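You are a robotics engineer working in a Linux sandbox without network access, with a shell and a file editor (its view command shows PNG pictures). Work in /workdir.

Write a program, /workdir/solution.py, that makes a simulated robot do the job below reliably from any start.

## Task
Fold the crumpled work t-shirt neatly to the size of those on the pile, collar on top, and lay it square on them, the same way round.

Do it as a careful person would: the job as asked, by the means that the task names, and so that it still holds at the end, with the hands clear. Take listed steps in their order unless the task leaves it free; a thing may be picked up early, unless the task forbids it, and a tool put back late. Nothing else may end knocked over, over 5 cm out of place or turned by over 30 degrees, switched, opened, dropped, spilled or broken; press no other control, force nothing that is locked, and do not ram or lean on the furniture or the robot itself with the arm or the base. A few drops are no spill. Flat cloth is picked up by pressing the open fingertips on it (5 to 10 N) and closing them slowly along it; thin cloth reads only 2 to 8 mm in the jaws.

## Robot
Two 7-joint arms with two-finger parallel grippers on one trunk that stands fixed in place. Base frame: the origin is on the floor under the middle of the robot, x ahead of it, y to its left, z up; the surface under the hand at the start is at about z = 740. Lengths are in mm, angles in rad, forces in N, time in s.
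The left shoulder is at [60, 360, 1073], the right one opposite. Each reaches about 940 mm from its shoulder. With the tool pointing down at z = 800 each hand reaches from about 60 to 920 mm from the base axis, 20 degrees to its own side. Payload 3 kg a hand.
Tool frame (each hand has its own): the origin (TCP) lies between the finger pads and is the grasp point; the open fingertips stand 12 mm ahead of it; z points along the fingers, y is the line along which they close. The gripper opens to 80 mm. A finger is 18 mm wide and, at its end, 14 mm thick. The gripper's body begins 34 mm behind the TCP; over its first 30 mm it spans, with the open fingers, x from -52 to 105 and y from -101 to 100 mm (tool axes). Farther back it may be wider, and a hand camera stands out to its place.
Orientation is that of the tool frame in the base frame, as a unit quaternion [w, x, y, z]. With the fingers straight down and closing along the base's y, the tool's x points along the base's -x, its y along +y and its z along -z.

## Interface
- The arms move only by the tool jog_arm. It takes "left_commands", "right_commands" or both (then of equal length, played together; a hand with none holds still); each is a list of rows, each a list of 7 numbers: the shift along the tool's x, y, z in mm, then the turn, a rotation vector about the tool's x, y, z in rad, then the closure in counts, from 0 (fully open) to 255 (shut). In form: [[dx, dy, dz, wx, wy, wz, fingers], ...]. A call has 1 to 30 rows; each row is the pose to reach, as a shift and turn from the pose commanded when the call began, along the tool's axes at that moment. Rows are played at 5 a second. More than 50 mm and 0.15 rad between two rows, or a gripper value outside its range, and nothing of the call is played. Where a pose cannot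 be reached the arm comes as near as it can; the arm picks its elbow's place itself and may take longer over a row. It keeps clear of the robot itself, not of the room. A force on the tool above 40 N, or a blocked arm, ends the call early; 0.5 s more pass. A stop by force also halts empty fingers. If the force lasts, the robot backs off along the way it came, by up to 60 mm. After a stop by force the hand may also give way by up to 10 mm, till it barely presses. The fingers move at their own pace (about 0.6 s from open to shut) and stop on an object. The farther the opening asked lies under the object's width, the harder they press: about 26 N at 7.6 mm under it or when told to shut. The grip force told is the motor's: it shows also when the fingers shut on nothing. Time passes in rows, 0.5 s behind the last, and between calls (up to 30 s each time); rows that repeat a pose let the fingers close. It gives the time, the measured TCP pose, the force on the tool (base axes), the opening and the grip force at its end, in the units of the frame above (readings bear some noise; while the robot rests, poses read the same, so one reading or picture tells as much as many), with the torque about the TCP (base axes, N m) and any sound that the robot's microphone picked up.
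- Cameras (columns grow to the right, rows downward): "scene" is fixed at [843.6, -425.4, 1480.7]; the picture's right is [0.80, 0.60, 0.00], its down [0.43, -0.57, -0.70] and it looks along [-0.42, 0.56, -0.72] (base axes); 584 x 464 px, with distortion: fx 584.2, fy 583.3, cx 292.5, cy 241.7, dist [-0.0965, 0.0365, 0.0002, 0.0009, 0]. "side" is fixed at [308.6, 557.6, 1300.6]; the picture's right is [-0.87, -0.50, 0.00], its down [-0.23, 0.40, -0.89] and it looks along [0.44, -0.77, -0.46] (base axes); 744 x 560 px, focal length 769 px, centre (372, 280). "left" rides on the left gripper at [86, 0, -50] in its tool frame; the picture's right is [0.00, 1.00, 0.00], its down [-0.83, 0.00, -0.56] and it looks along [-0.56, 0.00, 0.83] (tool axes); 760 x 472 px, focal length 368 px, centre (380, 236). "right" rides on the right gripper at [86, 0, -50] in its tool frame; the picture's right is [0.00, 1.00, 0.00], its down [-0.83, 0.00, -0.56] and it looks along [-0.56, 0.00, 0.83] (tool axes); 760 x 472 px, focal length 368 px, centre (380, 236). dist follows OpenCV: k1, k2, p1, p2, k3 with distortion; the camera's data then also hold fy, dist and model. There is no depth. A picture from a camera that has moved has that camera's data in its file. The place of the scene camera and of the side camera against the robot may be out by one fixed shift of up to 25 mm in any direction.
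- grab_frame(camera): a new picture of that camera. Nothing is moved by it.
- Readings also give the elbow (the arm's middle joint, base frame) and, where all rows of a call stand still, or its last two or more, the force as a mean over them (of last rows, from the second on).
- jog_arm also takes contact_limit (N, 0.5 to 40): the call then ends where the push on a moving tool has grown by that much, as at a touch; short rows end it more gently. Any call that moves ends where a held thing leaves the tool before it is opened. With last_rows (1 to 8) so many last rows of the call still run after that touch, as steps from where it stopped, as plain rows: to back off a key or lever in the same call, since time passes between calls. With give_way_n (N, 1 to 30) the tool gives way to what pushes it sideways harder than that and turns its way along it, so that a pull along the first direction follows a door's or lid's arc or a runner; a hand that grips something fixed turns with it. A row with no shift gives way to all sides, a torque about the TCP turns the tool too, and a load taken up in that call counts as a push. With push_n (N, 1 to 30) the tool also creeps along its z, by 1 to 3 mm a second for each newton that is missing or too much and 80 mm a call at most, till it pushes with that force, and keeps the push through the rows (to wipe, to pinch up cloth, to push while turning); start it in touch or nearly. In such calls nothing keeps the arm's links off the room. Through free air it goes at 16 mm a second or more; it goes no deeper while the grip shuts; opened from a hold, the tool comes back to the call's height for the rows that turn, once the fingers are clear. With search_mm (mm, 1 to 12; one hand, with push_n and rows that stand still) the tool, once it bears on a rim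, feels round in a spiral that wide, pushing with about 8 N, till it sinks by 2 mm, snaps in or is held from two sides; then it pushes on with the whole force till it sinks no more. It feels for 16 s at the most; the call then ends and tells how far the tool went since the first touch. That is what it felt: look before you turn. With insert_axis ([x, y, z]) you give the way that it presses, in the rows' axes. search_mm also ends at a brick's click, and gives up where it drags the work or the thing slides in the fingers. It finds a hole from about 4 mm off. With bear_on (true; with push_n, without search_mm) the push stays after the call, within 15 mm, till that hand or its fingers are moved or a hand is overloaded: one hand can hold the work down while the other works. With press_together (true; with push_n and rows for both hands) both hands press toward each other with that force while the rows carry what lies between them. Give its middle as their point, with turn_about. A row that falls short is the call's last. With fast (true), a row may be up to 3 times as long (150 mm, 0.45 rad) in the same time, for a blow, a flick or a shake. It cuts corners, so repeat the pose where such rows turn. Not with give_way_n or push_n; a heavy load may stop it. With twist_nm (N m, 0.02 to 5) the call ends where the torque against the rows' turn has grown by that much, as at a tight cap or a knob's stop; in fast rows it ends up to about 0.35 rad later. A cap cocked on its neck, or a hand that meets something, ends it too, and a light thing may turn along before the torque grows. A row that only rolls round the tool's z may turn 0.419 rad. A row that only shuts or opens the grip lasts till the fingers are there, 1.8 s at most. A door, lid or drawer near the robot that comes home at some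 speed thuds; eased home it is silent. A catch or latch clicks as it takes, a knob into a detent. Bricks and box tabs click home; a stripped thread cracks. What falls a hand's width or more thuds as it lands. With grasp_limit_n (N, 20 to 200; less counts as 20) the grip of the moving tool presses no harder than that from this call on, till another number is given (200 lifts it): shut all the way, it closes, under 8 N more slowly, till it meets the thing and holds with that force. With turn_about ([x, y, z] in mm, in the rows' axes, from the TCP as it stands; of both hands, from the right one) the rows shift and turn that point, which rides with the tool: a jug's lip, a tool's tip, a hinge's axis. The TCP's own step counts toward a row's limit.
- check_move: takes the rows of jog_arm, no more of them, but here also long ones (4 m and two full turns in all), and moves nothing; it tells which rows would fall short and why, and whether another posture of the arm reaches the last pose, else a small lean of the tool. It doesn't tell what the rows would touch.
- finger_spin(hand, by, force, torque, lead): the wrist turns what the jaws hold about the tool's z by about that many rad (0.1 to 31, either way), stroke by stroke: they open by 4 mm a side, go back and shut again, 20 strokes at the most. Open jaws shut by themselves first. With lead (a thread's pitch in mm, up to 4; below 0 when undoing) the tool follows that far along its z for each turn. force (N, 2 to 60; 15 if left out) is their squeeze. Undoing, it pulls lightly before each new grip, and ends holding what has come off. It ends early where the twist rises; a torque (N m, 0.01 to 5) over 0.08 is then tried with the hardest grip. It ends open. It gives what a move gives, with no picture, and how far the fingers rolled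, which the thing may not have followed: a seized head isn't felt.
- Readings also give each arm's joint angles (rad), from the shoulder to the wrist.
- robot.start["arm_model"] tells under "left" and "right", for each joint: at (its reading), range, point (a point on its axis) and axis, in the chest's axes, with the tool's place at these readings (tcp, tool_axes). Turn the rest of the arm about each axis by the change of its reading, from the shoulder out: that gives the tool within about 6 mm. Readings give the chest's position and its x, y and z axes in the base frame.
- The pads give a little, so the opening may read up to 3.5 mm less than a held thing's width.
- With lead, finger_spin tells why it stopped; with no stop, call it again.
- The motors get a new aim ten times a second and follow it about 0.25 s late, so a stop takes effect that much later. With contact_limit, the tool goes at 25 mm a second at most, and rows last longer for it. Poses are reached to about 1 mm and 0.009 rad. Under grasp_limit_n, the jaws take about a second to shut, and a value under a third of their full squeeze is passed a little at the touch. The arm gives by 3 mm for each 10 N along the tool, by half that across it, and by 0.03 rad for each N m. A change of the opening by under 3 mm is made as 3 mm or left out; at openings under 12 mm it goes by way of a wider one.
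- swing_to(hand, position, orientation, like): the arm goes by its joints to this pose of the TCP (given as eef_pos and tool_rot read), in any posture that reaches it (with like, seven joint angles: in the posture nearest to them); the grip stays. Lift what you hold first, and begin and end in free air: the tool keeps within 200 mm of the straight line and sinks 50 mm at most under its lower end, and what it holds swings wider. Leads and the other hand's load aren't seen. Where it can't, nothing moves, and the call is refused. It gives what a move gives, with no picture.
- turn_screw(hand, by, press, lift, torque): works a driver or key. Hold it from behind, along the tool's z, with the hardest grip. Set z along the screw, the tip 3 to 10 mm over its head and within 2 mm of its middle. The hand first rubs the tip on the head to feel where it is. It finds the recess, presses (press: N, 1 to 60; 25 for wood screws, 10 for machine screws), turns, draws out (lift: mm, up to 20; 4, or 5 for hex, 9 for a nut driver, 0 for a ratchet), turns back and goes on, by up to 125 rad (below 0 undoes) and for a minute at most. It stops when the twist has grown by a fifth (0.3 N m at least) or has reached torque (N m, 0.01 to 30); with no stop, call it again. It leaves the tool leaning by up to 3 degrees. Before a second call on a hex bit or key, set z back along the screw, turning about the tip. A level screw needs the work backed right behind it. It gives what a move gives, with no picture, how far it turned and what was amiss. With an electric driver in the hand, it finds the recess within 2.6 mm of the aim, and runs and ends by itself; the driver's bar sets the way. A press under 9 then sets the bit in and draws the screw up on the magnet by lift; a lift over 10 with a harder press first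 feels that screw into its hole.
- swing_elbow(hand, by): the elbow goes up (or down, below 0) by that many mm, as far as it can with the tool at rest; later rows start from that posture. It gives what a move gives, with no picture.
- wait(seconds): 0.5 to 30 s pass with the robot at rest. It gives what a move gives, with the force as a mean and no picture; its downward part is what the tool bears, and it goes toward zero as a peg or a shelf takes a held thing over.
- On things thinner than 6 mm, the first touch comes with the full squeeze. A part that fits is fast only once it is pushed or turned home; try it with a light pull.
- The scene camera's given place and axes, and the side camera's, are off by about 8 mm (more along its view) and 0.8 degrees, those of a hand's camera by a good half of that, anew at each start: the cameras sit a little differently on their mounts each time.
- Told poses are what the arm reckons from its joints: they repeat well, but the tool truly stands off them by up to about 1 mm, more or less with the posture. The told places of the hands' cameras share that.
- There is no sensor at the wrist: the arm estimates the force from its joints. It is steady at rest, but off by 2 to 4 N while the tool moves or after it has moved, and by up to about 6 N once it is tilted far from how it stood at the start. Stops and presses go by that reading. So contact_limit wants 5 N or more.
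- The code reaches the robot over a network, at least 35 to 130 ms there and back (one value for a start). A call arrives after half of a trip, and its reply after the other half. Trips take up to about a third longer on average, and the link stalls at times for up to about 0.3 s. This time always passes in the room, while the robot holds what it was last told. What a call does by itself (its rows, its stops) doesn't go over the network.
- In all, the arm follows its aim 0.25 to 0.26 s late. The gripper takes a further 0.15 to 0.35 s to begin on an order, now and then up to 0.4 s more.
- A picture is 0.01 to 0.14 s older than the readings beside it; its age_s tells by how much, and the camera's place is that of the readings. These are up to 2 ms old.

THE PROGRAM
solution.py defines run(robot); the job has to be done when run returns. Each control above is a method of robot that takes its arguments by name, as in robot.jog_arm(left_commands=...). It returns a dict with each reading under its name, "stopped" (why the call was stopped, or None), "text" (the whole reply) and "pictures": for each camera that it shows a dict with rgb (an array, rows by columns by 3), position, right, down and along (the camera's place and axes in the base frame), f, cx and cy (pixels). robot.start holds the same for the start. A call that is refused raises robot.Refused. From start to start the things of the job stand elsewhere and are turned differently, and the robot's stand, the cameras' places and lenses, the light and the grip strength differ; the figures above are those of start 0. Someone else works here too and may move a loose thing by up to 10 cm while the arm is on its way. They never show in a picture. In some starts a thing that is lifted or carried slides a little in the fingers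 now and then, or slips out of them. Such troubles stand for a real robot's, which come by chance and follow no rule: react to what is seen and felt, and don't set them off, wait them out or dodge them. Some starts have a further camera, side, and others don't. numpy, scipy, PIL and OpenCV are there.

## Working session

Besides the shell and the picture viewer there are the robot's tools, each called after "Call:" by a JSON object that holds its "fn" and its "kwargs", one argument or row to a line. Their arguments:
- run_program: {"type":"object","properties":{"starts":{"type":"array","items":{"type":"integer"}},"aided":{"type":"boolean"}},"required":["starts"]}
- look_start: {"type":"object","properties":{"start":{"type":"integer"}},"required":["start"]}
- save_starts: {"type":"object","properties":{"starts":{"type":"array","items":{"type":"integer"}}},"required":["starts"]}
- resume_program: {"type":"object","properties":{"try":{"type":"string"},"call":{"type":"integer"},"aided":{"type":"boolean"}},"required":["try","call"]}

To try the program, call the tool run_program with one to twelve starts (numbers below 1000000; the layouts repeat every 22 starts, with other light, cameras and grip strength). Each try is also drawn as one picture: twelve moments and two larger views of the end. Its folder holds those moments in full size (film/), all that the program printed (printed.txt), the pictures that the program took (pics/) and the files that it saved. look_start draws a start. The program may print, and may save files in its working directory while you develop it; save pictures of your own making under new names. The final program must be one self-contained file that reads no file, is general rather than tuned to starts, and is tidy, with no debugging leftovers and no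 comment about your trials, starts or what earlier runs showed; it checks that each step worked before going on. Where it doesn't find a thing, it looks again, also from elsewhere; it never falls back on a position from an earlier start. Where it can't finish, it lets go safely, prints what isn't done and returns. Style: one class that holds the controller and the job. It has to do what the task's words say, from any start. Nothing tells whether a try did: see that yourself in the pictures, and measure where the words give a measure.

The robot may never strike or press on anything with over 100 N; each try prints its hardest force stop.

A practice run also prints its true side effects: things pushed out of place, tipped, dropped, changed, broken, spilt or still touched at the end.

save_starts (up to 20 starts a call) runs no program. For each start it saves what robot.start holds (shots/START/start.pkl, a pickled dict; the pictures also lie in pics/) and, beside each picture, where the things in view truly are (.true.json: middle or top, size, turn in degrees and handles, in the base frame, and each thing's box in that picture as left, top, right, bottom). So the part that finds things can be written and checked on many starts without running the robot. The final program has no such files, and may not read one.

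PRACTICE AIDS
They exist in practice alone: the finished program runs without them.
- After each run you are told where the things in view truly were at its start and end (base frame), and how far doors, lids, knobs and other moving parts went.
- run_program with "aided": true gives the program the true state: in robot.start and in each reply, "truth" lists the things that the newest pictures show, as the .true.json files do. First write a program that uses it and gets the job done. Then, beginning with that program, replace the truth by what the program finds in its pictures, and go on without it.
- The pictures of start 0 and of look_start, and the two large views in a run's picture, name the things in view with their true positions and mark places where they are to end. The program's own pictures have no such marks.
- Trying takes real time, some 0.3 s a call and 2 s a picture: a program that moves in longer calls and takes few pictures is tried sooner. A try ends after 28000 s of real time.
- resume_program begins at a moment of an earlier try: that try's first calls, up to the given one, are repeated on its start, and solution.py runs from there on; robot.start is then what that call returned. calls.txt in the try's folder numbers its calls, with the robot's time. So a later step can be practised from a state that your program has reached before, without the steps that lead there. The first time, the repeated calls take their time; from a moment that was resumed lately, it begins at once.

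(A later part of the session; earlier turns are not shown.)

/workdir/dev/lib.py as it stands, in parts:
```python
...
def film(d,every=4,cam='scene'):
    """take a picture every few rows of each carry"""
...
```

View /workdir/tmp/v.png

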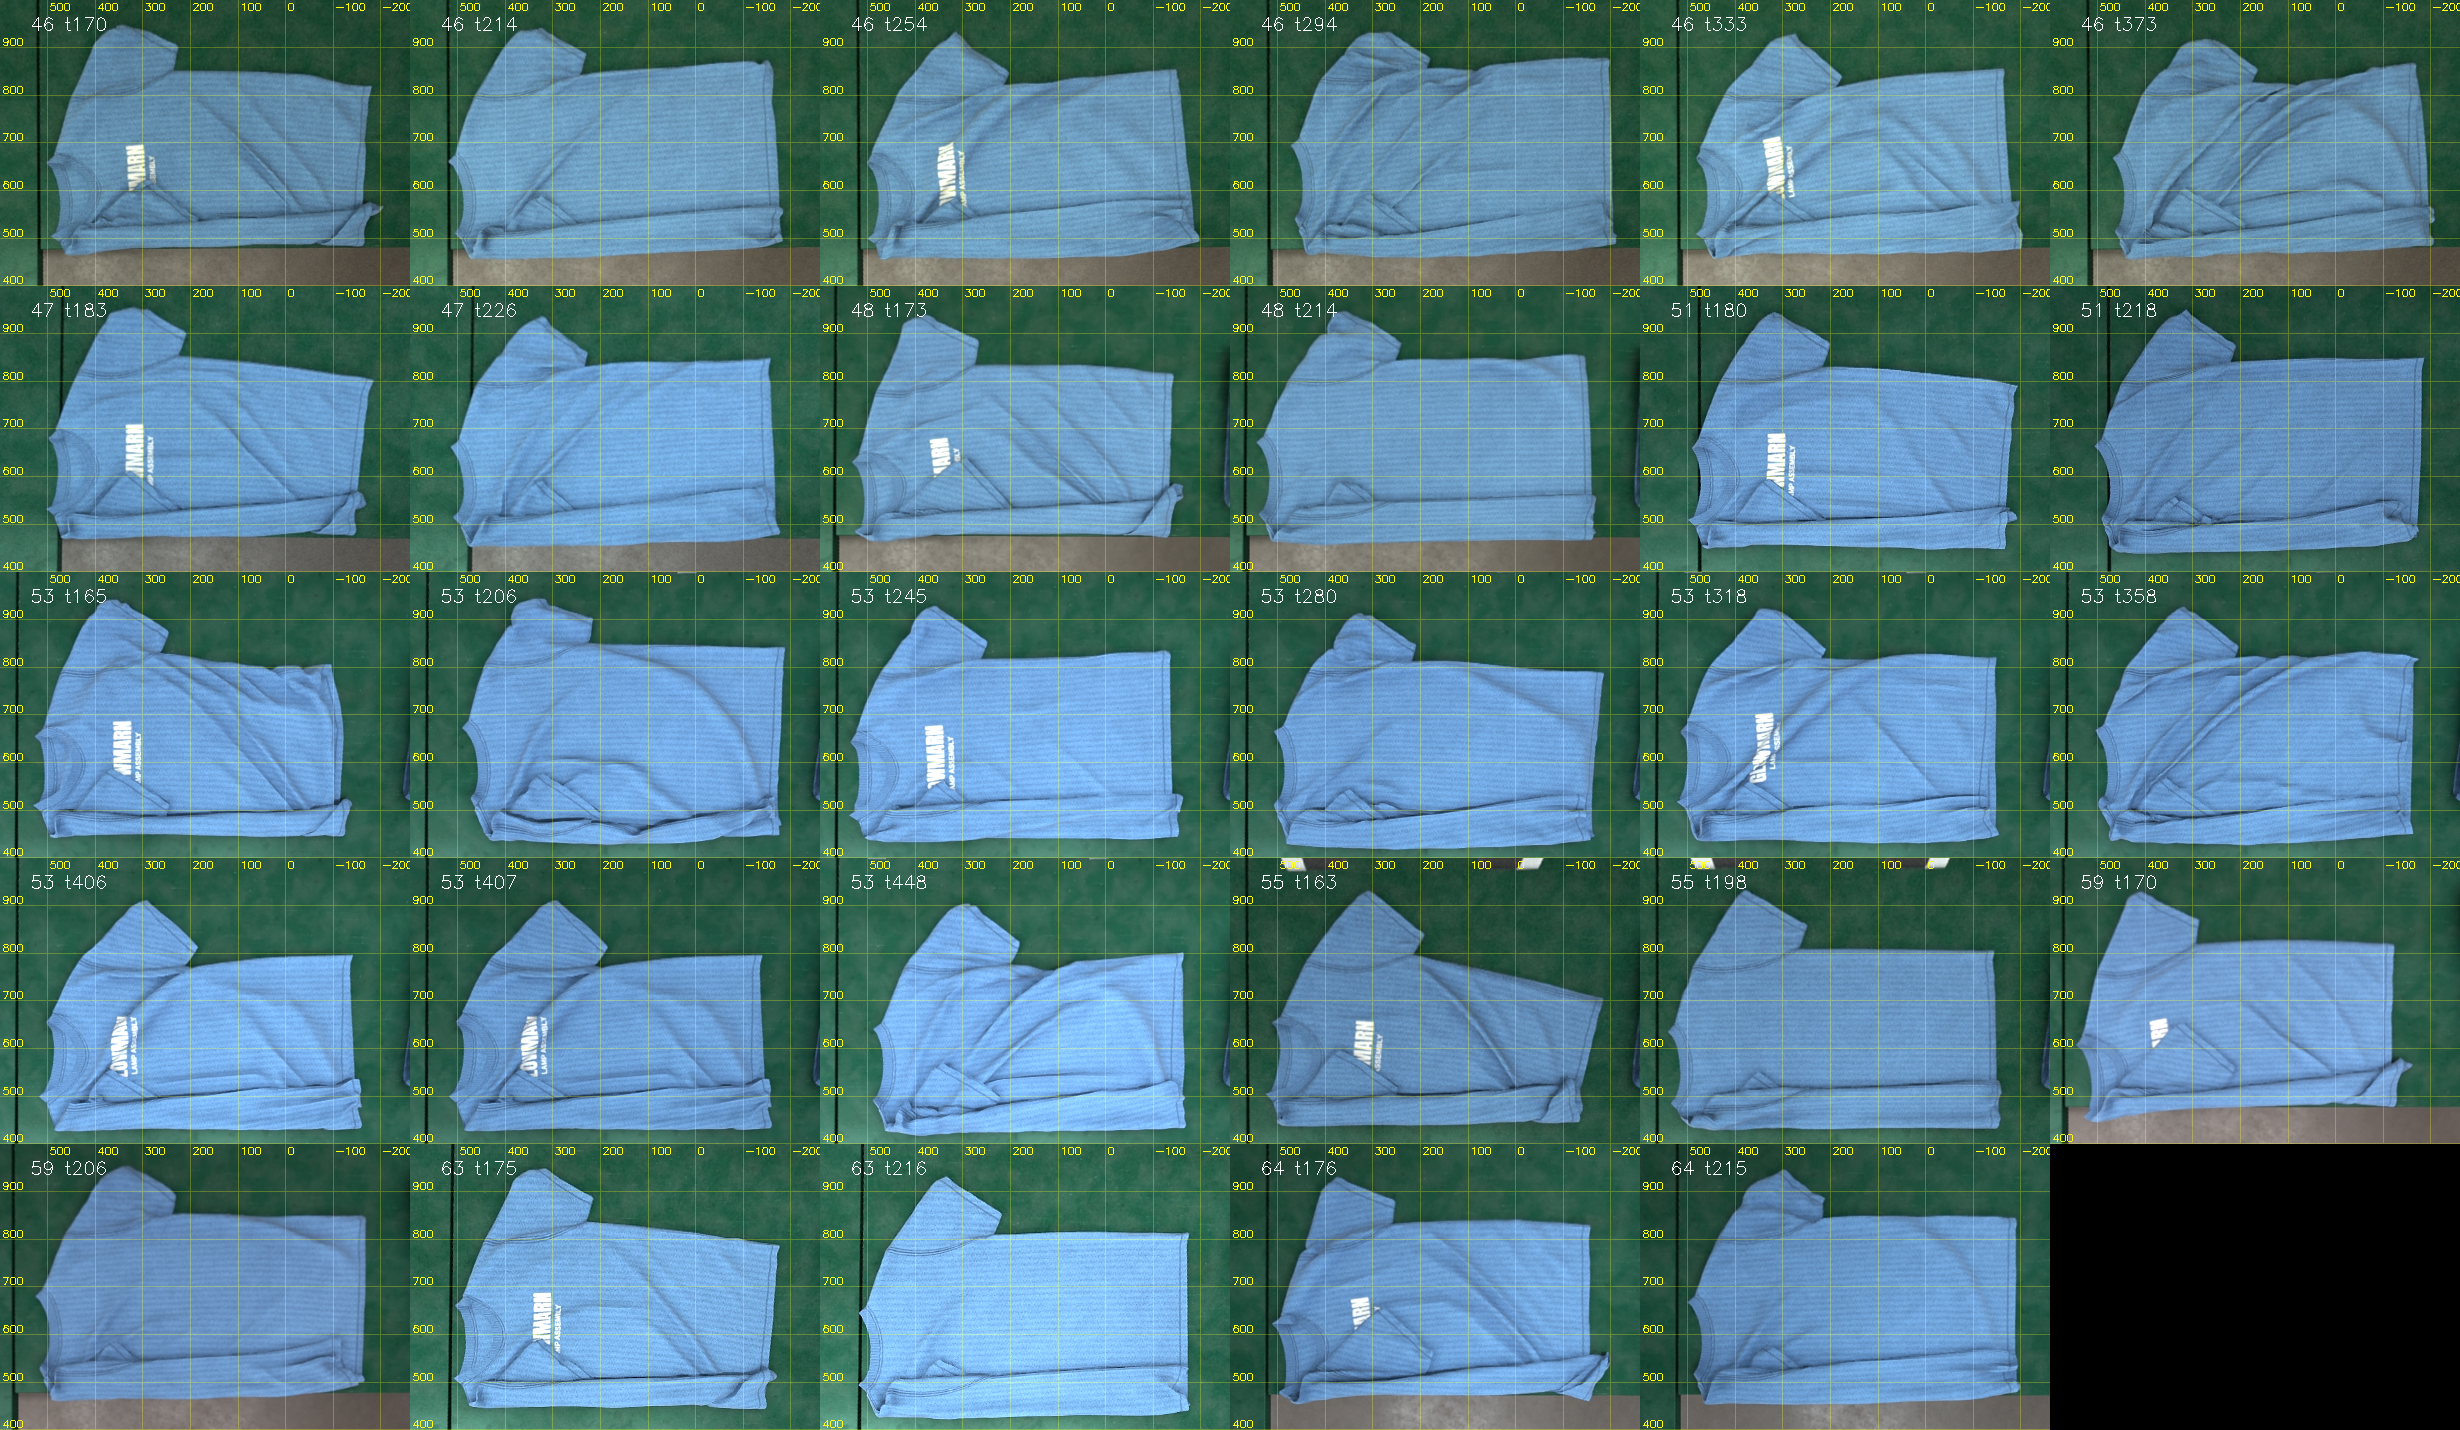

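```bash
cd /workdir && python3 - <<'E'
import cv2,glob,numpy as np
i=cv2.imread('runs/071_start63/film.png'); print(i.shape)
ims=[]
for s in (47,48,55,63):
    i=cv2.imread(f'runs/071_start{s}/film.png'); h=i.shape[0]; ims.append(i[int(h*.6):])
cv2.imwrite('tmp/v.png',np.vstack(ims)); print(ims[0].shape)
E
for f in runs/071*/log.txt; do grep -B1 -E '^[0-9]+ stack' $f | head -1 | grep -o 'neck.*' ; done; grep -n -A16 'def fold_sleeve' dev/main_v5.py
```

```text
(1000, 1280, 3)
(400, 1280, 3)
neck [862 -117 781] open 0.29 top 833 box [[811 -260 792] [825 2 790] [492 -26 807] [522 -251 809]]
neck [850 -130 781] open 0.28 top 823 box [[843 -9 793] [501 -16 798] [517 -259 800] [811 -279 780]]
neck [846 -122 781] open 0.28 top 826 box [[837 4 792] [506 -8 800] [514 -255 813] [827 -275 785]]
neck [807 -115 781] open 0.29 top 821 box [[812 -5 803] [479 -3 804] [468 -246 812] [757 -293 785]]
neck [834 -117 781] open 0.31 top 826 box [[803 -288 783] [822 -10 799] [484 5 795] [491 -253 805]]
neck [826 -147 781] open 0.28 top 822 box [[821 9 797] [490 7 804] [494 -236 803] [800 -281 777]]
neck [859 -99 781] open 0.31 top 820 box [[855 -264 776] [835 24 792] [492 -42 801] [540 -275 802]]
neck [821 -90 781] open 0.28 top 820 box [[822 -252 782] [781 38 792] [466 -45 795] [522 -279 799]]
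neck [835 -88 781] open 0.28 top 821 box [[848 -243 794] [820 18 792] [495 -30 800] [532 -275 794]]
687:    def fold_sleeve(self, fold, neck, sleeve):
688-        """Draw the far sleeve, which sticks out from the fold, over onto the back."""
689-        shirt, _ = self.find_shirt()
690-        points = self.outline(shirt)
691-        tip = self.farthest(points[points[:, 1] > neck[1] - 330], [1, .2])
692-        if tip[0] < fold + 25:
693-            return
694-        spot = self.inside(shirt, tip, 36)
695-        spot = self.pinch({LEFT: (spot, [-1, 0], [0, -180])})[LEFT]
696-        end = np.array([2 * fold - sleeve[0] + 18 + np.linalg.norm(spot - tip), sleeve[1] - 10])
697-        self.note('sleeve', tip, spot, end)
698-        self.carry(30, left=self.arc(spot, end, 70, *self.attitude(LEFT), -10))
699-        self.let_go(LEFT)
700-
701-    def fold_hem(self):
702-        """Bring the hem up to the shoulders."""
703-        shirt, _ = self.find_shirt(BENCH + 10)
```

View /workdir/tmp/v.png

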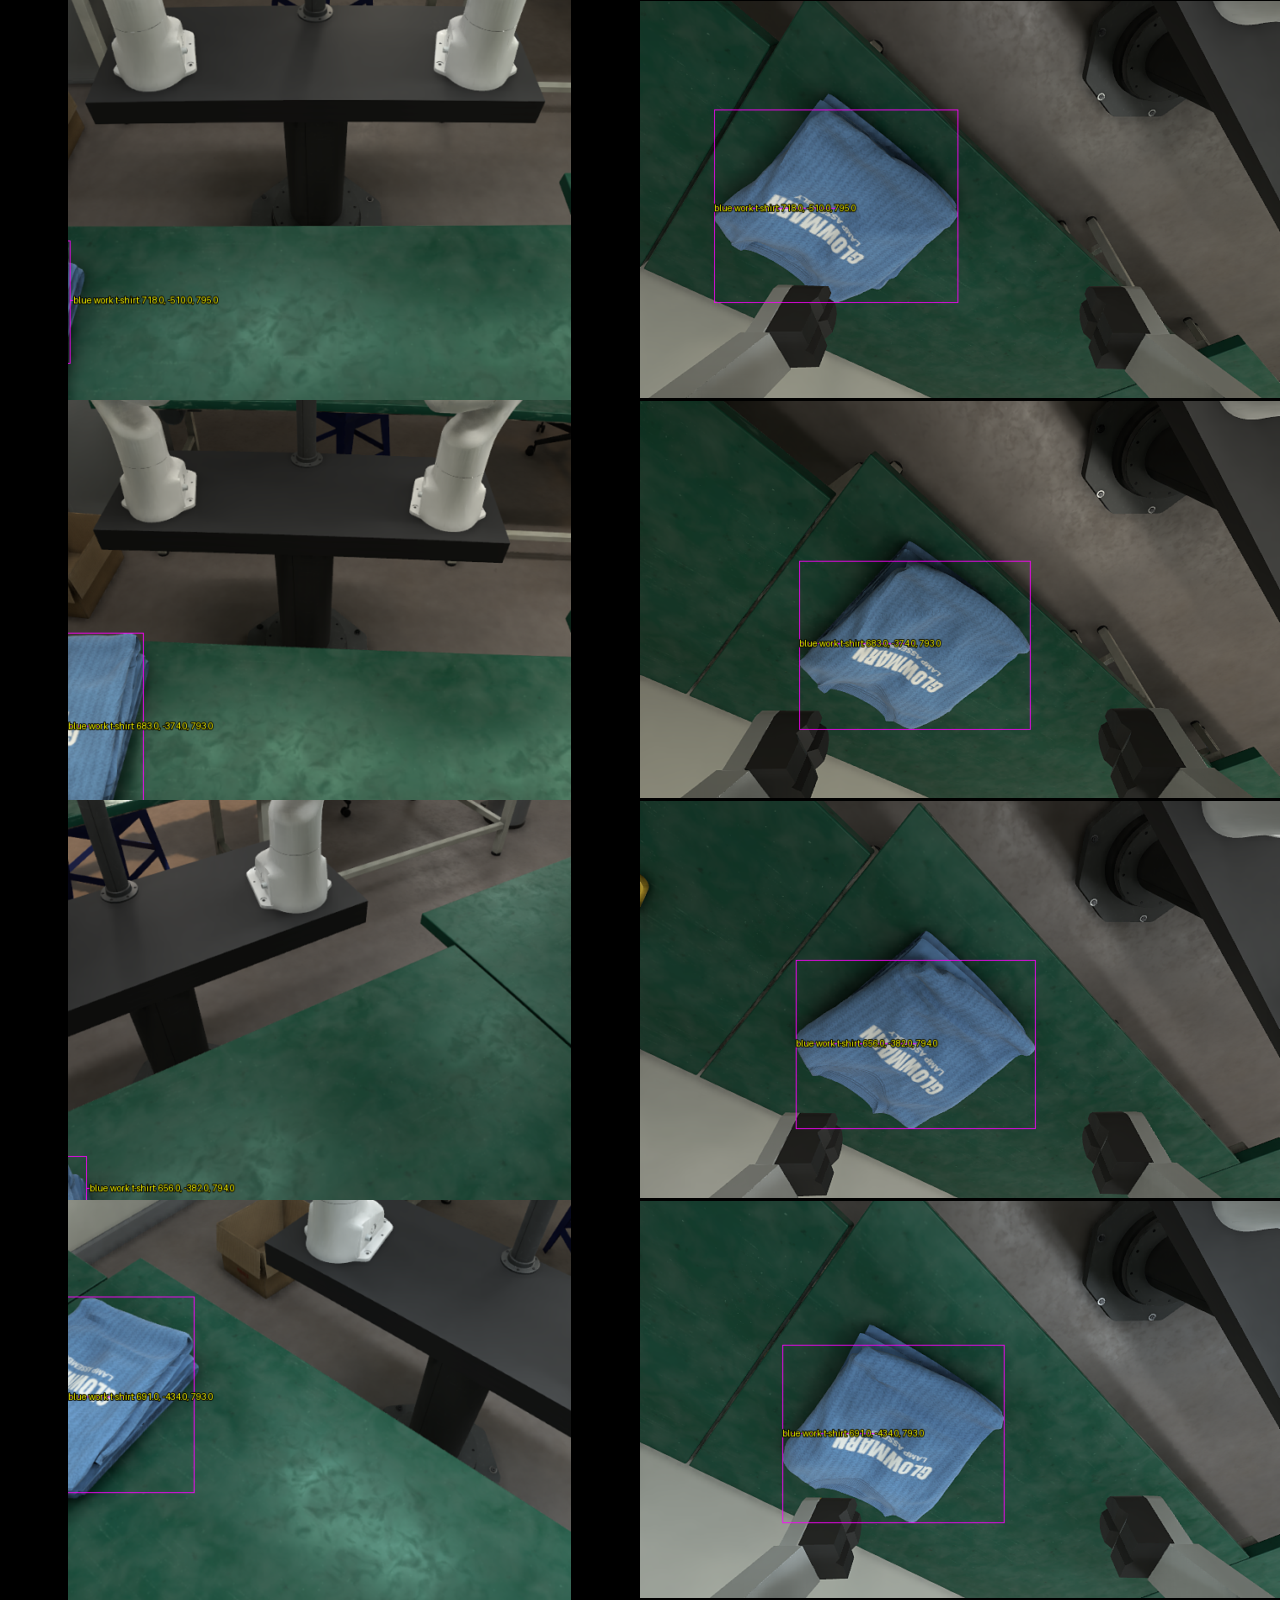

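```bash
cd /workdir; wc -l dev/main.py; sed -n 1,520p dev/main.py
```

```text
974 dev/main.py
"""Fold a crumpled t-shirt and lay it on the pile, with two arms and their hand cameras.

The shirt is untangled by hanging it from one hand after the other, laid face down across the
bench, folded at both sides and at the hem, and turned over onto the pile. Only one arm reaches
the pile, so the pile is slid between the arms for that step and slid back afterwards.

Lengths are in mm and angles in degrees, in the base frame. A hand's pose is its point, its yaw
and its lean: the angle of the fingers from straight down, as a vector that points their way.
"""
import itertools

import cv2
import numpy as np
from scipy import ndimage
from scipy.spatial.transform import Rotation

LEFT, RIGHT = 'left', 'right'
HANDS = (LEFT, RIGHT)
OTHER = {LEFT: RIGHT, RIGHT: LEFT}
SIDE = {LEFT: 1, RIGHT: -1}
OPEN, SHUT = 0, 255
UPRIGHT = (0., 0.)
DOWN = np.diag([-1., 1., -1.])

# Arm geometry.
SHOULDER = {LEFT: np.array([60., 360., 1073.]), RIGHT: np.array([60., -360., 1073.])}
TOOL_LENGTH, WRIST_OFFSET, ARM_LENGTH, FINGERTIP = 210., 88., 706., 12.
CAMERA = np.array([86., 0., -50.])

# Heights of the bench and of the top of the pile.
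BENCH, PILE_TOP = 740., 779.

# Plan view of the bench: its corner, the size of a cell and the number of cells.
MAP_CORNER, CELL, MAP_SHAPE = np.array([250., -950.]), 2., (450, 850)

# The flat shirt: its length, its neck opening, and distances from its middle line.
SHIRT_LENGTH, NECK_WIDTH, NECK_DEPTH = 660., 150., 20.
SIDE_SEAM, SLEEVE_TIP = 235., 352.

# A shirt on the pile: its size, and its middle as seen from the middle of its print.
PILE_LENGTH, PILE_WIDTH, PRINT_TO_MIDDLE = 372., 286., np.array([13., 2.])

# The folds are made a little tighter than that, since they relax when the shirt is lifted.
HALF_WIDTH, FOLDED_LENGTH = PILE_WIDTH / 2 - 11, PILE_LENGTH - 20

# No fresh attempt is begun after this many seconds.
PATIENCE = 1500.
INSET = 52


class ShirtFolder:
    """The controller and the job. A step that does not work raises RuntimeError."""

    def __init__(self, robot):
        self.robot = robot
        self.state = robot.start
        self.grip = {h: round(SHUT * (1 - min(self.width(h), 80) / 80)) for h in HANDS}
        self.bias = {h: np.zeros(2) for h in HANDS}     # how far out each camera sees the bench
        self.edge = None        # x of the bench's front edge
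        self.near = None        # x planned for the shirt's near fold
        self.hem = None         # y planned for the shirt's hem
        self.pile = None        # the pile's middle and yaw, as last seen
        self.home = None        # where the pile belongs, while it is elsewhere
        self.loaded = False     # whether the shirt lies on the pile
        self.mark = PRINT_TO_MIDDLE, 0.     # the pile's middle and yaw from the print on top of it

    def note(self, *words):
        pass

    # ---------------------------------------------------------------- geometry

    @staticmethod
    def unit(angle):
        return np.array([np.cos(np.radians(angle)), np.sin(np.radians(angle))])

    @staticmethod
    def heading(vector):
        return np.degrees(np.arctan2(vector[1], vector[0]))

    @staticmethod
    def tool(yaw, lean):
        tilt = Rotation.from_rotvec(np.radians([lean[1], -lean[0], 0]))
        return (tilt * Rotation.from_euler('z', yaw, degrees=True)).as_matrix() @ DOWN

    @staticmethod
    def fingers(lean):
        """The way the fingers point."""
        tilt = np.radians(np.linalg.norm(lean))
        return np.append(np.radians(lean) * np.sinc(tilt / np.pi), -np.cos(tilt))

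    def overreach(self, hand, point, lean):
        """By how much the arm is too short for a pose."""
        axis = self.fingers(lean)
        arm = point - TOOL_LENGTH * axis - SHOULDER[hand]
        along = arm @ axis
        return np.hypot(along, np.linalg.norm(arm - along * axis) - WRIST_OFFSET) - ARM_LENGTH

    def reaches(self, hand, point, lean):
        return self.overreach(hand, point, lean) <= 0

    def reaching_lean(self, hand, point, lean):
        """The lean, bent away from the shoulder as far as the reach to a point needs."""
        if self.reaches(hand, point, lean):
            return np.array(lean, float)
        leans = np.linspace(lean, 80 * self.unit(self.heading(point - SHOULDER[hand])), 81)
        return min(leans, key=lambda bent: max(self.overreach(hand, point, bent), 0))

    def pinch_attitude(self, hand, spot, yaws, least_tilt=5.):
        """A yaw and a lean with which both fingertips reach a spot on the bench, or None."""
        for yaw in yaws:
            camera_down = self.unit(yaw) @ (spot - SHOULDER[hand][:2]) > 0
            for tilt in np.arange(least_tilt, 21 if camera_down else 36, 2.5):
                lean = tilt * self.unit(yaw if camera_down else yaw + 180)
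                if self.reaches(hand, np.append(spot, BENCH) - FINGERTIP * self.fingers(lean), lean):
                    return yaw, lean
        return None

    # ---------------------------------------------------------------- motion

    def position(self, hand):
        return np.array(self.state[hand + '_eef_pos'], float)

    def rotation(self, hand):
        w, x, y, z = self.state[hand + '_tool_rot']
        return Rotation.from_quat([x, y, z, w]).as_matrix()

    def attitude(self, hand):
        """The measured yaw, within the wrist's range, and the lean."""
        rotation = self.rotation(hand)
        lean = np.degrees(np.arccos(np.clip(-rotation[2, 2], -1, 1))) * self.unit(self.heading(rotation[:, 2]))
        yaw = self.heading((DOWN @ self.tool(0, lean).T @ rotation @ DOWN)[:, 0])
        lowest = -180 - SIDE[hand] * 60
        return (yaw - lowest) % 360 + lowest, lean

    def width(self, hand):
        return self.state[hand + '_grip_width']

    def holds(self, hand):
        return self.grip[hand] == SHUT and self.width(hand) > 1.3

    def jog(self, **arguments):
        try:
            self.state = self.robot.jog_arm(**arguments)
        except self.robot.Refused as refusal:
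            raise RuntimeError(f'a move was refused: {refusal}') from refusal
        if self.state['stopped']:
            raise RuntimeError(f"a move was stopped: {self.state['stopped']}")

    def rows(self, paths, step):
        """For each hand, the points and rotations of the rows that lead through its waypoints."""
        now = {h: np.hstack([self.position(h), *self.attitude(h)]) for h in paths}
        rows = [{h: (self.position(h), self.rotation(h)) for h in paths}]

        def add(start, goal, low, high, depth=0):
            row = {}
            for hand in paths:
                pose = start[hand] + high * (goal[hand] - start[hand])
                row[hand] = pose[:3], self.tool(pose[3], self.reaching_lean(hand, pose[:3], pose[4:]))
            turn = max(Rotation.from_matrix(rows[-1][h][1].T @ row[h][1]).magnitude() for h in paths)
            if turn > .14 and depth < 6:
                add(start, goal, low, (low + high) / 2, depth + 1)
                add(start, goal, (low + high) / 2, high, depth + 1)
            else:
                rows.append(row)

        for waypoints in zip(*paths.values()):
            goal = {h: np.hstack([old if new is None else new
                                  for old, new in zip(np.split(now[h], [3, 4]), (*waypoint, None, None))])
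                    for h, waypoint in zip(paths, waypoints)}
            count = max(np.ceil(max(np.linalg.norm((goal[h] - now[h])[:3]) / step,
                                    np.linalg.norm((goal[h] - now[h])[3:]) / 7.5, 1)) for h in paths)
            for k in np.arange(count):
                add(now, goal, k / count, (k + 1) / count)
            now = goal
        return rows[1:]

    def move(self, step=45., options=(), **paths):
        """Take the hands together through waypoints (point, yaw, lean); what is left out is kept."""
        rows = self.rows(paths, step)
        for first in range(0, len(rows), 30):
            part, commands = rows[first:first + 30], dict(options)
            for hand in paths:
                start, turned = self.position(hand), self.rotation(hand)
                commands[hand + '_commands'] = [
                    [*(turned.T @ (row[hand][0] - start)).tolist(),
                     *Rotation.from_matrix(turned.T @ row[hand][1]).as_rotvec().tolist(), self.grip[hand]]
                    for row in part]
            self.jog(**commands)
            for hand in paths:
                if np.linalg.norm(self.position(hand) - part[-1][hand][0]) > 25:
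                    raise RuntimeError(f'the {hand} hand did not reach {part[-1][hand][0].round()}')

    def shift(self, hand, *offset):
        return self.position(hand) + offset

    def set_grips(self, hands, closures, **options):
        self.grip.update({h: int(closures[-1]) for h in hands})
        self.jog(**{h + '_commands': [[0, 0, 0, 0, 0, 0, int(c)] for c in closures] for h in hands}, **options)

    def swing(self, hand, point, yaw, lean=UPRIGHT):
        """Bring an empty hand through free air to a pose, in an easy posture."""
        point = np.array(point, float)
        lean = self.reaching_lean(hand, point, lean)
        bearing = np.radians(self.heading(point - SHOULDER[hand]))
        x, y, z, w = Rotation.from_matrix(self.tool(yaw, lean)).as_quat().tolist()
        posture = [-SIDE[hand] * bearing, .5, 0, 2, 0, .9, -SIDE[hand] * (bearing - np.radians(yaw))]
        try:
            self.state = self.robot.swing_to(hand=hand, position=point.tolist(), orientation=[w, x, y, z],
                                             like=[float(q) for q in posture])
        except self.robot.Refused:
            self.note('swing refused', hand, point, yaw, lean)
            self.move(**{hand: [(point, yaw, lean)]})
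        if self.state['stopped']:
            raise RuntimeError(f"a swing was stopped: {self.state['stopped']}")

    def park(self, hand):
        place = np.array([400., SIDE[hand] * 540., 1150.])
        if np.linalg.norm(self.position(hand) - place) > 20 and not self.holds(hand):
            self.swing(hand, place, -SIDE[hand] * 45)

    def press(self, hands, closures):
        """Work the fingers while their tips press on the cloth. A fingertip that rubs on the bare
        bench can stop the call, which is then taken up again."""
        for _ in range(3):
            try:
                return self.set_grips(hands, closures, push_n=7)
            except RuntimeError:
                closures = closures[-1:] * 2
        self.set_grips(hands, closures)

    def pinch(self, targets, opening=40., height=BENCH + 2, catches=(2., 1.9, 1.6)):
        """Pinch up cloth. For each hand, targets has a spot, the way further into the cloth from
        there, and the choice of attitudes. A hand that catches too little tries again further in."""
        hands, spots = list(targets), {}
        for attempt, enough in enumerate(catches):
            closure, paths = round(SHUT * (1 - (opening + 8 * attempt) / 80)), {}
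            for hand in hands:
                spot, inward, *choice = targets[hand]
                spots[hand] = spot + 7 * attempt * np.asarray(inward) / np.linalg.norm(inward)
                attitude = self.pinch_attitude(hand, spots[hand], *choice)
                if attitude is None:
                    raise RuntimeError(f'the {hand} hand cannot reach the cloth at {spot.round()}')
                point = np.append(spots[hand], height) - FINGERTIP * self.fingers(attitude[1])
                paths[hand] = [(point + [0, 0, rise], *attitude) for rise in (120, 70, 35, 15, 6)]
                self.grip[hand] = closure
            for hand in hands if attempt == 0 else ():
                self.swing(hand, *paths[hand][0])
            self.move(**{h: paths[h][2 if attempt else 1:] for h in hands})
            self.press(hands, [closure] * 4)
            self.press(hands, [(closure + SHUT) // 2, SHUT, SHUT])
            hands = [h for h in hands if self.width(h) < enough]
            if not hands:
                return spots
            self.note('missed', hands)
            self.grip.update({h: closure for h in hands})
            self.move(**{h: [(self.shift(h, 0, 0, rise),) for rise in (2, 3, 4, 5, 30)] for h in hands})
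        raise RuntimeError(f'the {hands[0]} hand did not catch the cloth')

    def carry(self, step=45., **paths):
        self.move(step, **paths)
        for hand in paths:
            if not self.holds(hand):
                raise RuntimeError(f'the cloth slipped from the {hand} hand')

    def let_go(self, *hands):
        """Open a little, so as not to spread the cloth, and rise clear of it."""
        self.set_grips(hands, [145] * 3)
        self.move(**{h: [(self.shift(h, 0, 0, 90),)] for h in hands})

    def tension(self):
        self.set_grips(HANDS, [SHUT] * 3)
        return (self.state['right_ft_force'][1] - self.state['left_ft_force'][1]) / 2

    def stretch(self, most, step):
        """Widen the slack cloth between the hands until it pulls; returns the span."""
        slack = self.tension()
        while (span := self.position(LEFT)[1] - self.position(RIGHT)[1]) < most:
            self.carry(12, left=[(self.shift(LEFT, 0, step, 0),)])
            pull = self.tension() - slack
            self.note('pull', span + step, pull)
            if pull > 2.5:
                return span + step
        return span

    @staticmethod
    def arc(start, end, rise, yaw, lean, tilt, count=6):
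        """Waypoints of a low arc that folds cloth over towards the robot."""
        angles = np.pi * np.arange(1, count + 1) / count
        return [(np.append(start + t * (end - start), BENCH + 24 + rise * np.sin(angle)), yaw,
                 (1 - t) * lean + t * np.array([tilt, 0.]))
                for angle, t in zip(angles, (1 - np.cos(angles)) / 2)]

    # ---------------------------------------------------------------- vision

    def picture(self, hand):
        picture = self.robot.grab_frame(camera=hand)['pictures'][hand]
        error = np.append(self.bias[hand] @ self.axes(self.attitude(hand)[0]), 0)
        return {**picture, 'position': picture['position'] - error}

    def calibrate(self, hand, spot, height):
        """Look straight down on a garment twice from one place, with the hand turned half round
        in between. The camera's error turns with the hand, and so moves the garment."""
        self.park(OTHER[hand])
        column, views = int((spot[1] - MAP_CORNER[1]) / CELL), []
        for yaw in (SIDE[hand] * 90, -SIDE[hand] * 90):
            lean = -28 * self.unit(yaw)
            self.swing(hand, [min(spot[0], 600), spot[1], 1320] - self.tool(yaw, lean) @ CAMERA, yaw, lean)
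            views.append(self.classify(self.picture(hand), height)[0][:, column - 100:column + 100].astype(np.float32))
        misfit = cv2.matchTemplate(views[0], views[1][16:-16, 16:-16], cv2.TM_SQDIFF)
        shift = CELL * (np.array(np.unravel_index(misfit.argmin(), misfit.shape)) - 16)
        if misfit.min() < .1 * views[1].sum() and np.abs(shift).max() < 16 * CELL:
            self.bias[hand] = self.axes(SIDE[hand] * 90) @ shift / 2
        self.note('bias', hand, self.bias[hand], misfit.min() / views[1].sum())

    def look(self, hand, x, y, z=1330.):
        """A picture of the bench from above, with the other hand out of the way."""
        self.park(OTHER[hand])
        self.swing(hand, [x, y, z], 0, (-12., 0.))
        return self.picture(hand)

    @staticmethod
    def cells():
        return MAP_CORNER + CELL * np.stack(np.indices(MAP_SHAPE), -1)

    def classify(self, picture, height):
        """Plan views at a height of where a picture shows cloth, the bench, and white print."""
        rays = np.dstack([self.cells(), np.full(MAP_SHAPE, height)]) - np.asarray(picture['position'])
        depth = np.maximum(rays @ picture['along'], 1.)
        column = picture['f'] * (rays @ picture['right']) / depth + picture['cx'] - .5
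        row = picture['f'] * (rays @ picture['down']) / depth + picture['cy'] - .5
        smooth = cv2.GaussianBlur(np.asarray(picture['rgb'], np.float32), (0, 0), .8)
        rgb = cv2.remap(smooth, column.astype(np.float32), row.astype(np.float32), cv2.INTER_LINEAR)
        light = rgb.sum(2) + 1
        red, green, blue = np.moveaxis(rgb, 2, 0) / light
        bench = (green - blue > .03) & (red < .28) & (light > 25)
        if bench.sum() < 2000:
            raise RuntimeError('the bench is not in view')
        bluish = (blue - green > .1 - np.median((green - blue)[bench])) & (blue - red > .08) & (light > 60)
        plastic = ndimage.binary_opening(bluish & (red < .15) & (blue - green > .18), iterations=2)
        cloth = bluish & ~ndimage.binary_dilation(plastic, iterations=12)
        cloth = ndimage.binary_opening(ndimage.binary_closing(cloth))
        filled = ndimage.binary_fill_holes(cloth)
        white = filled & ~cloth & (light > (np.median(light[cloth]) if cloth.any() else 0))
        return filled, bench, white

    @staticmethod
    def area(mask):
        return mask.sum() * CELL ** 2

    @staticmethod
    def parts(mask):
        """The connected parts of a plan view that could be a garment, the largest first."""
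        labels, count = ndimage.label(mask)
        areas = np.bincount(labels.ravel(), minlength=count + 1)[1:] * CELL ** 2
        return [labels == k + 1 for k in np.argsort(-areas) if areas[k] > 8000]

    @staticmethod
    def outline(mask):
        contours, _ = cv2.findContours(mask.astype(np.uint8), cv2.RETR_EXTERNAL, cv2.CHAIN_APPROX_NONE)
        points = MAP_CORNER + CELL * max(contours, key=len)[:, 0, ::-1]
        return ndimage.gaussian_filter1d(points, 1.2, axis=0, mode='wrap')

    @staticmethod
    def farthest(points, direction):
        if not len(points):
            raise RuntimeError('the shirt has not the shape that was expected')
        return points[np.argmax(points @ np.asarray(direction, float))]

    def inside(self, mask, point, radius):
        """The middle of the cloth that lies within a radius of a point on its outline."""
        cells = self.cells()[mask]
        return cells[np.linalg.norm(cells - point, axis=1) < radius].mean(0)

    def extent(self, mask, axis, at, half=12.):
        """Where a plan view begins and ends along an axis, in a band at a place on the other axis."""
        first, last = np.round((np.array([at - half, at + half]) - MAP_CORNER[1 - axis]) / CELL).astype(int)
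        band = np.moveaxis(mask, axis, 0)[:, first:last + 1]
        band = band[:, band.any(0)]
        if not band.size:
            raise RuntimeError('the shirt has not the shape that was expected')
        ends = np.median(np.argmax(band, 0)), len(band) - 1 - np.median(np.argmax(band[::-1], 0))
        return MAP_CORNER[axis] + CELL * np.array(ends)

    def neck(self, mask, facing, within, worst):
        """The two collar tips, the farther first, of a neck opening that faces about a heading.
        None if no hollow of the outline fits better than the worst score."""
        points = self.outline(mask)
        hull = np.sort(cv2.convexHull(points.astype(np.float32), returnPoints=False)[:, 0])
        best = worst, None
        for first, last in zip(hull, np.append(hull[1:], hull[0] + len(points))):
            pocket = points[np.arange(first, last + 1) % len(points)]
            chord = np.linalg.norm(pocket[-1] - pocket[0])
            if chord < 100:
                continue
            along = (pocket[-1] - pocket[0]) / chord
            outward = np.array([along[1], -along[0]])
            outward *= np.sign(outward @ (pocket[0] - points.mean(0)))
            share = (pocket - pocket[0]) @ along / chord
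            misfit = (pocket[0] - pocket) @ outward - 4 * NECK_DEPTH * share * (1 - share)
            score = abs(chord - NECK_WIDTH) / 12 + np.sqrt(np.mean(misfit ** 2)) / 1.8
            if score < best[0] and outward @ self.unit(facing) > self.unit(within)[0]:
                best = score, sorted(pocket[[0, -1]], key=lambda tip: -tip[0])
        self.note('neck', best)
        return best[1]

    def along_outline(self, points, start, distance, heading):
        """The point of an outline at a distance from a start, most nearly along a heading."""
        return self.farthest(points[np.abs(np.linalg.norm(points - start, axis=1) - distance) < 2.5], self.unit(heading))

    def rectangle(self, mask, along=0.):
        """Centre, yaw, length and width of a folded garment that lies about along a heading."""
        points = self.outline(mask)

        def box(yaw):
            axes = self.axes(yaw)
            local = points @ axes.T
            low, high = local.min(0), local.max(0)
            gap = np.minimum(local - low, high - local).min(1)
            return np.minimum(gap, 25).mean(), (low + high) / 2 @ axes, yaw, *(high - low)

        return min((box(yaw) for yaw in along + np.arange(-40, 40.1, .5)), key=lambda fit: fit[0])[1:]

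    def axes(self, yaw):
        return np.array([self.unit(yaw), self.unit(yaw + 90)])

    def footprint(self, margin):
        local = np.abs((self.cells() - self.pile[0]) @ self.axes(self.pile[1]).T)
        return (local < np.array([PILE_LENGTH, PILE_WIDTH]) / 2 + margin).all(2)

    def see_print(self, picture):
        """The middle and the yaw of the print on top of the pile, if the picture shows it."""
        cloth, _, white = self.classify(picture, PILE_TOP + 22 * self.loaded)
        found = []
        for part in self.parts(cloth):
            centre, _, length, width = self.rectangle(part)
            cells = self.cells()[white & part]
            cells = cells[np.linalg.norm(cells - centre, axis=1) < 150]
            if (-80 < length - PILE_LENGTH < 90 and -60 < width - PILE_WIDTH < 90
                    and self.area(part) > .75 * length * width and len(cells) * CELL ** 2 > 1500):
                narrow = np.linalg.eigh(np.cov(cells.T))[1][:, 0]
                found.append((cells.mean(0), (self.heading(narrow) + 90) % 180 - 90))
        return min(found, key=lambda pose: pose[0][1]) if found else None

    def find_print(self):
        """Look for the pile where it was last seen, then along the bench. Returns the picture and
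        the middle and the yaw of the print on top."""
        places = [(560., -450.), (540., -150.), (600., -650.)]
        if self.pile is not None:
            places.insert(0, (np.clip(self.pile[0][0] - 90, 500, 700), min(self.pile[0][1], -50)))
        for x, y in places:
            picture = self.look(RIGHT, x, y, 1270.)
            pose = self.see_print(picture)
            if pose is not None:
                return picture, *pose
        raise RuntimeError('the pile was not found')

    def find_pile(self):
        picture, middle, yaw = self.find_print()
        self.pile = middle + self.mark[0] @ self.axes(yaw), yaw + self.mark[1]
        self.note('pile', self.pile)
        return picture

    def see_shirt(self, picture, height=BENCH + 5):
        """Plan views of the shirt and of its print, or None."""
        cloth, _, white = self.classify(picture, height)
        pile = self.footprint(25)
        parts = [part for part in self.parts(cloth) if (part & pile).sum() < .6 * part.sum()]
        parts = self.parts(parts[0] & ~pile) if parts else []
        return (parts[0], white & parts[0]) if parts else None

    def find_shirt(self, height=BENCH + 5):
        """Look down on the shirt, from elsewhere too if it does not show."""
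        for hand, x, y in ((LEFT, 560., 240.), (RIGHT, 540., -100.), (LEFT, 480., 450.)):
            seen = self.see_shirt(self.look(hand, x, y), height)
            if seen is not None:
                return seen
        raise RuntimeError('the shirt was not found')

    def find_edge(self):
        """Find the bench's front edge, and choose how near to it the shirt is folded."""
        y = self.pile[0][1] + 150
        cloth, bench, _ = self.classify(self.look(RIGHT, 510., y, 1270.), BENCH)
        self.edge = self.extent(ndimage.binary_opening(cloth | bench, iterations=4), 0, y, 150)[0]
        self.near = float(np.clip(self.edge - 5, 440, max(480, self.edge - 38)))

    def choose_place(self):
        """Choose where the hem is to lie: clear of the pile, and within the left hand's reach."""
        centre, yaw = self.pile
        pile_side = centre[1] + (PILE_WIDTH + PILE_LENGTH * abs(self.unit(yaw)[1])) / 2
        left_limit = SHOULDER[LEFT][1] - np.sqrt(860 ** 2 - (self.near + 230 - SHOULDER[LEFT][0]) ** 2)
        self.hem = max(-200., pile_side + 70, left_limit)
        self.note('edge', self.edge, 'near', self.near, 'hem', self.hem)

    # ---------------------------------------------------------------- untangling

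    def take_heap(self, end):
        """Take the shirt in the left hand: at its collar's end if that shows, else at the given
        end, which is 1 for the left and -1 for the right."""
        shirt, _ = self.find_shirt(BENCH + 12)
        points = self.outline(shirt)
        tips = self.neck(shirt, 0, 180, 3.5)
        if tips is not None:
            end = -1 if np.mean(tips, 0)[1] < points[:, 1].mean() - 50 else 1
        points = points[(points[:, 0] > self.edge + 15) & (np.linalg.norm(points - SHOULDER[LEFT][:2], axis=1) < 830)]
        tip = self.farthest(points, [0, end])
        spot = self.inside(shirt, tip, 50)
        self.note('heap', end, spot)
        self.pinch({LEFT: (spot, spot - tip, [-90, -180, -45])}, 50., BENCH + 6)

    def hang_and_trail(self, hand, x, end_y, height):
        """Let the shirt hang from a hand and trail it over the bench, its lowest point last."""
        side, start = SIDE[hand], self.position(hand)
        yaw, top = -side * 90, np.array([x, end_y - side * 430, 1540])
        while not self.reaches(hand, top, self.reaching_lean(hand, top, (60, -side * 25))):
            top += [0, side * 10, -2]
        self.carry(**{hand: [([*start[:2], max(start[2], BENCH + 220)], yaw),
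                             ([x, (start[1] + top[1]) / 2, 1300], yaw, (40, 0)), (top, yaw, (60, -side * 25))]})
        self.set_grips([hand], [SHUT] * 3)
        self.carry(35, **{hand: [([x, end_y - side * 130, height + 90], yaw, (45, 0)),
                                 ([x, end_y, height], yaw, (30, 0))]})
```

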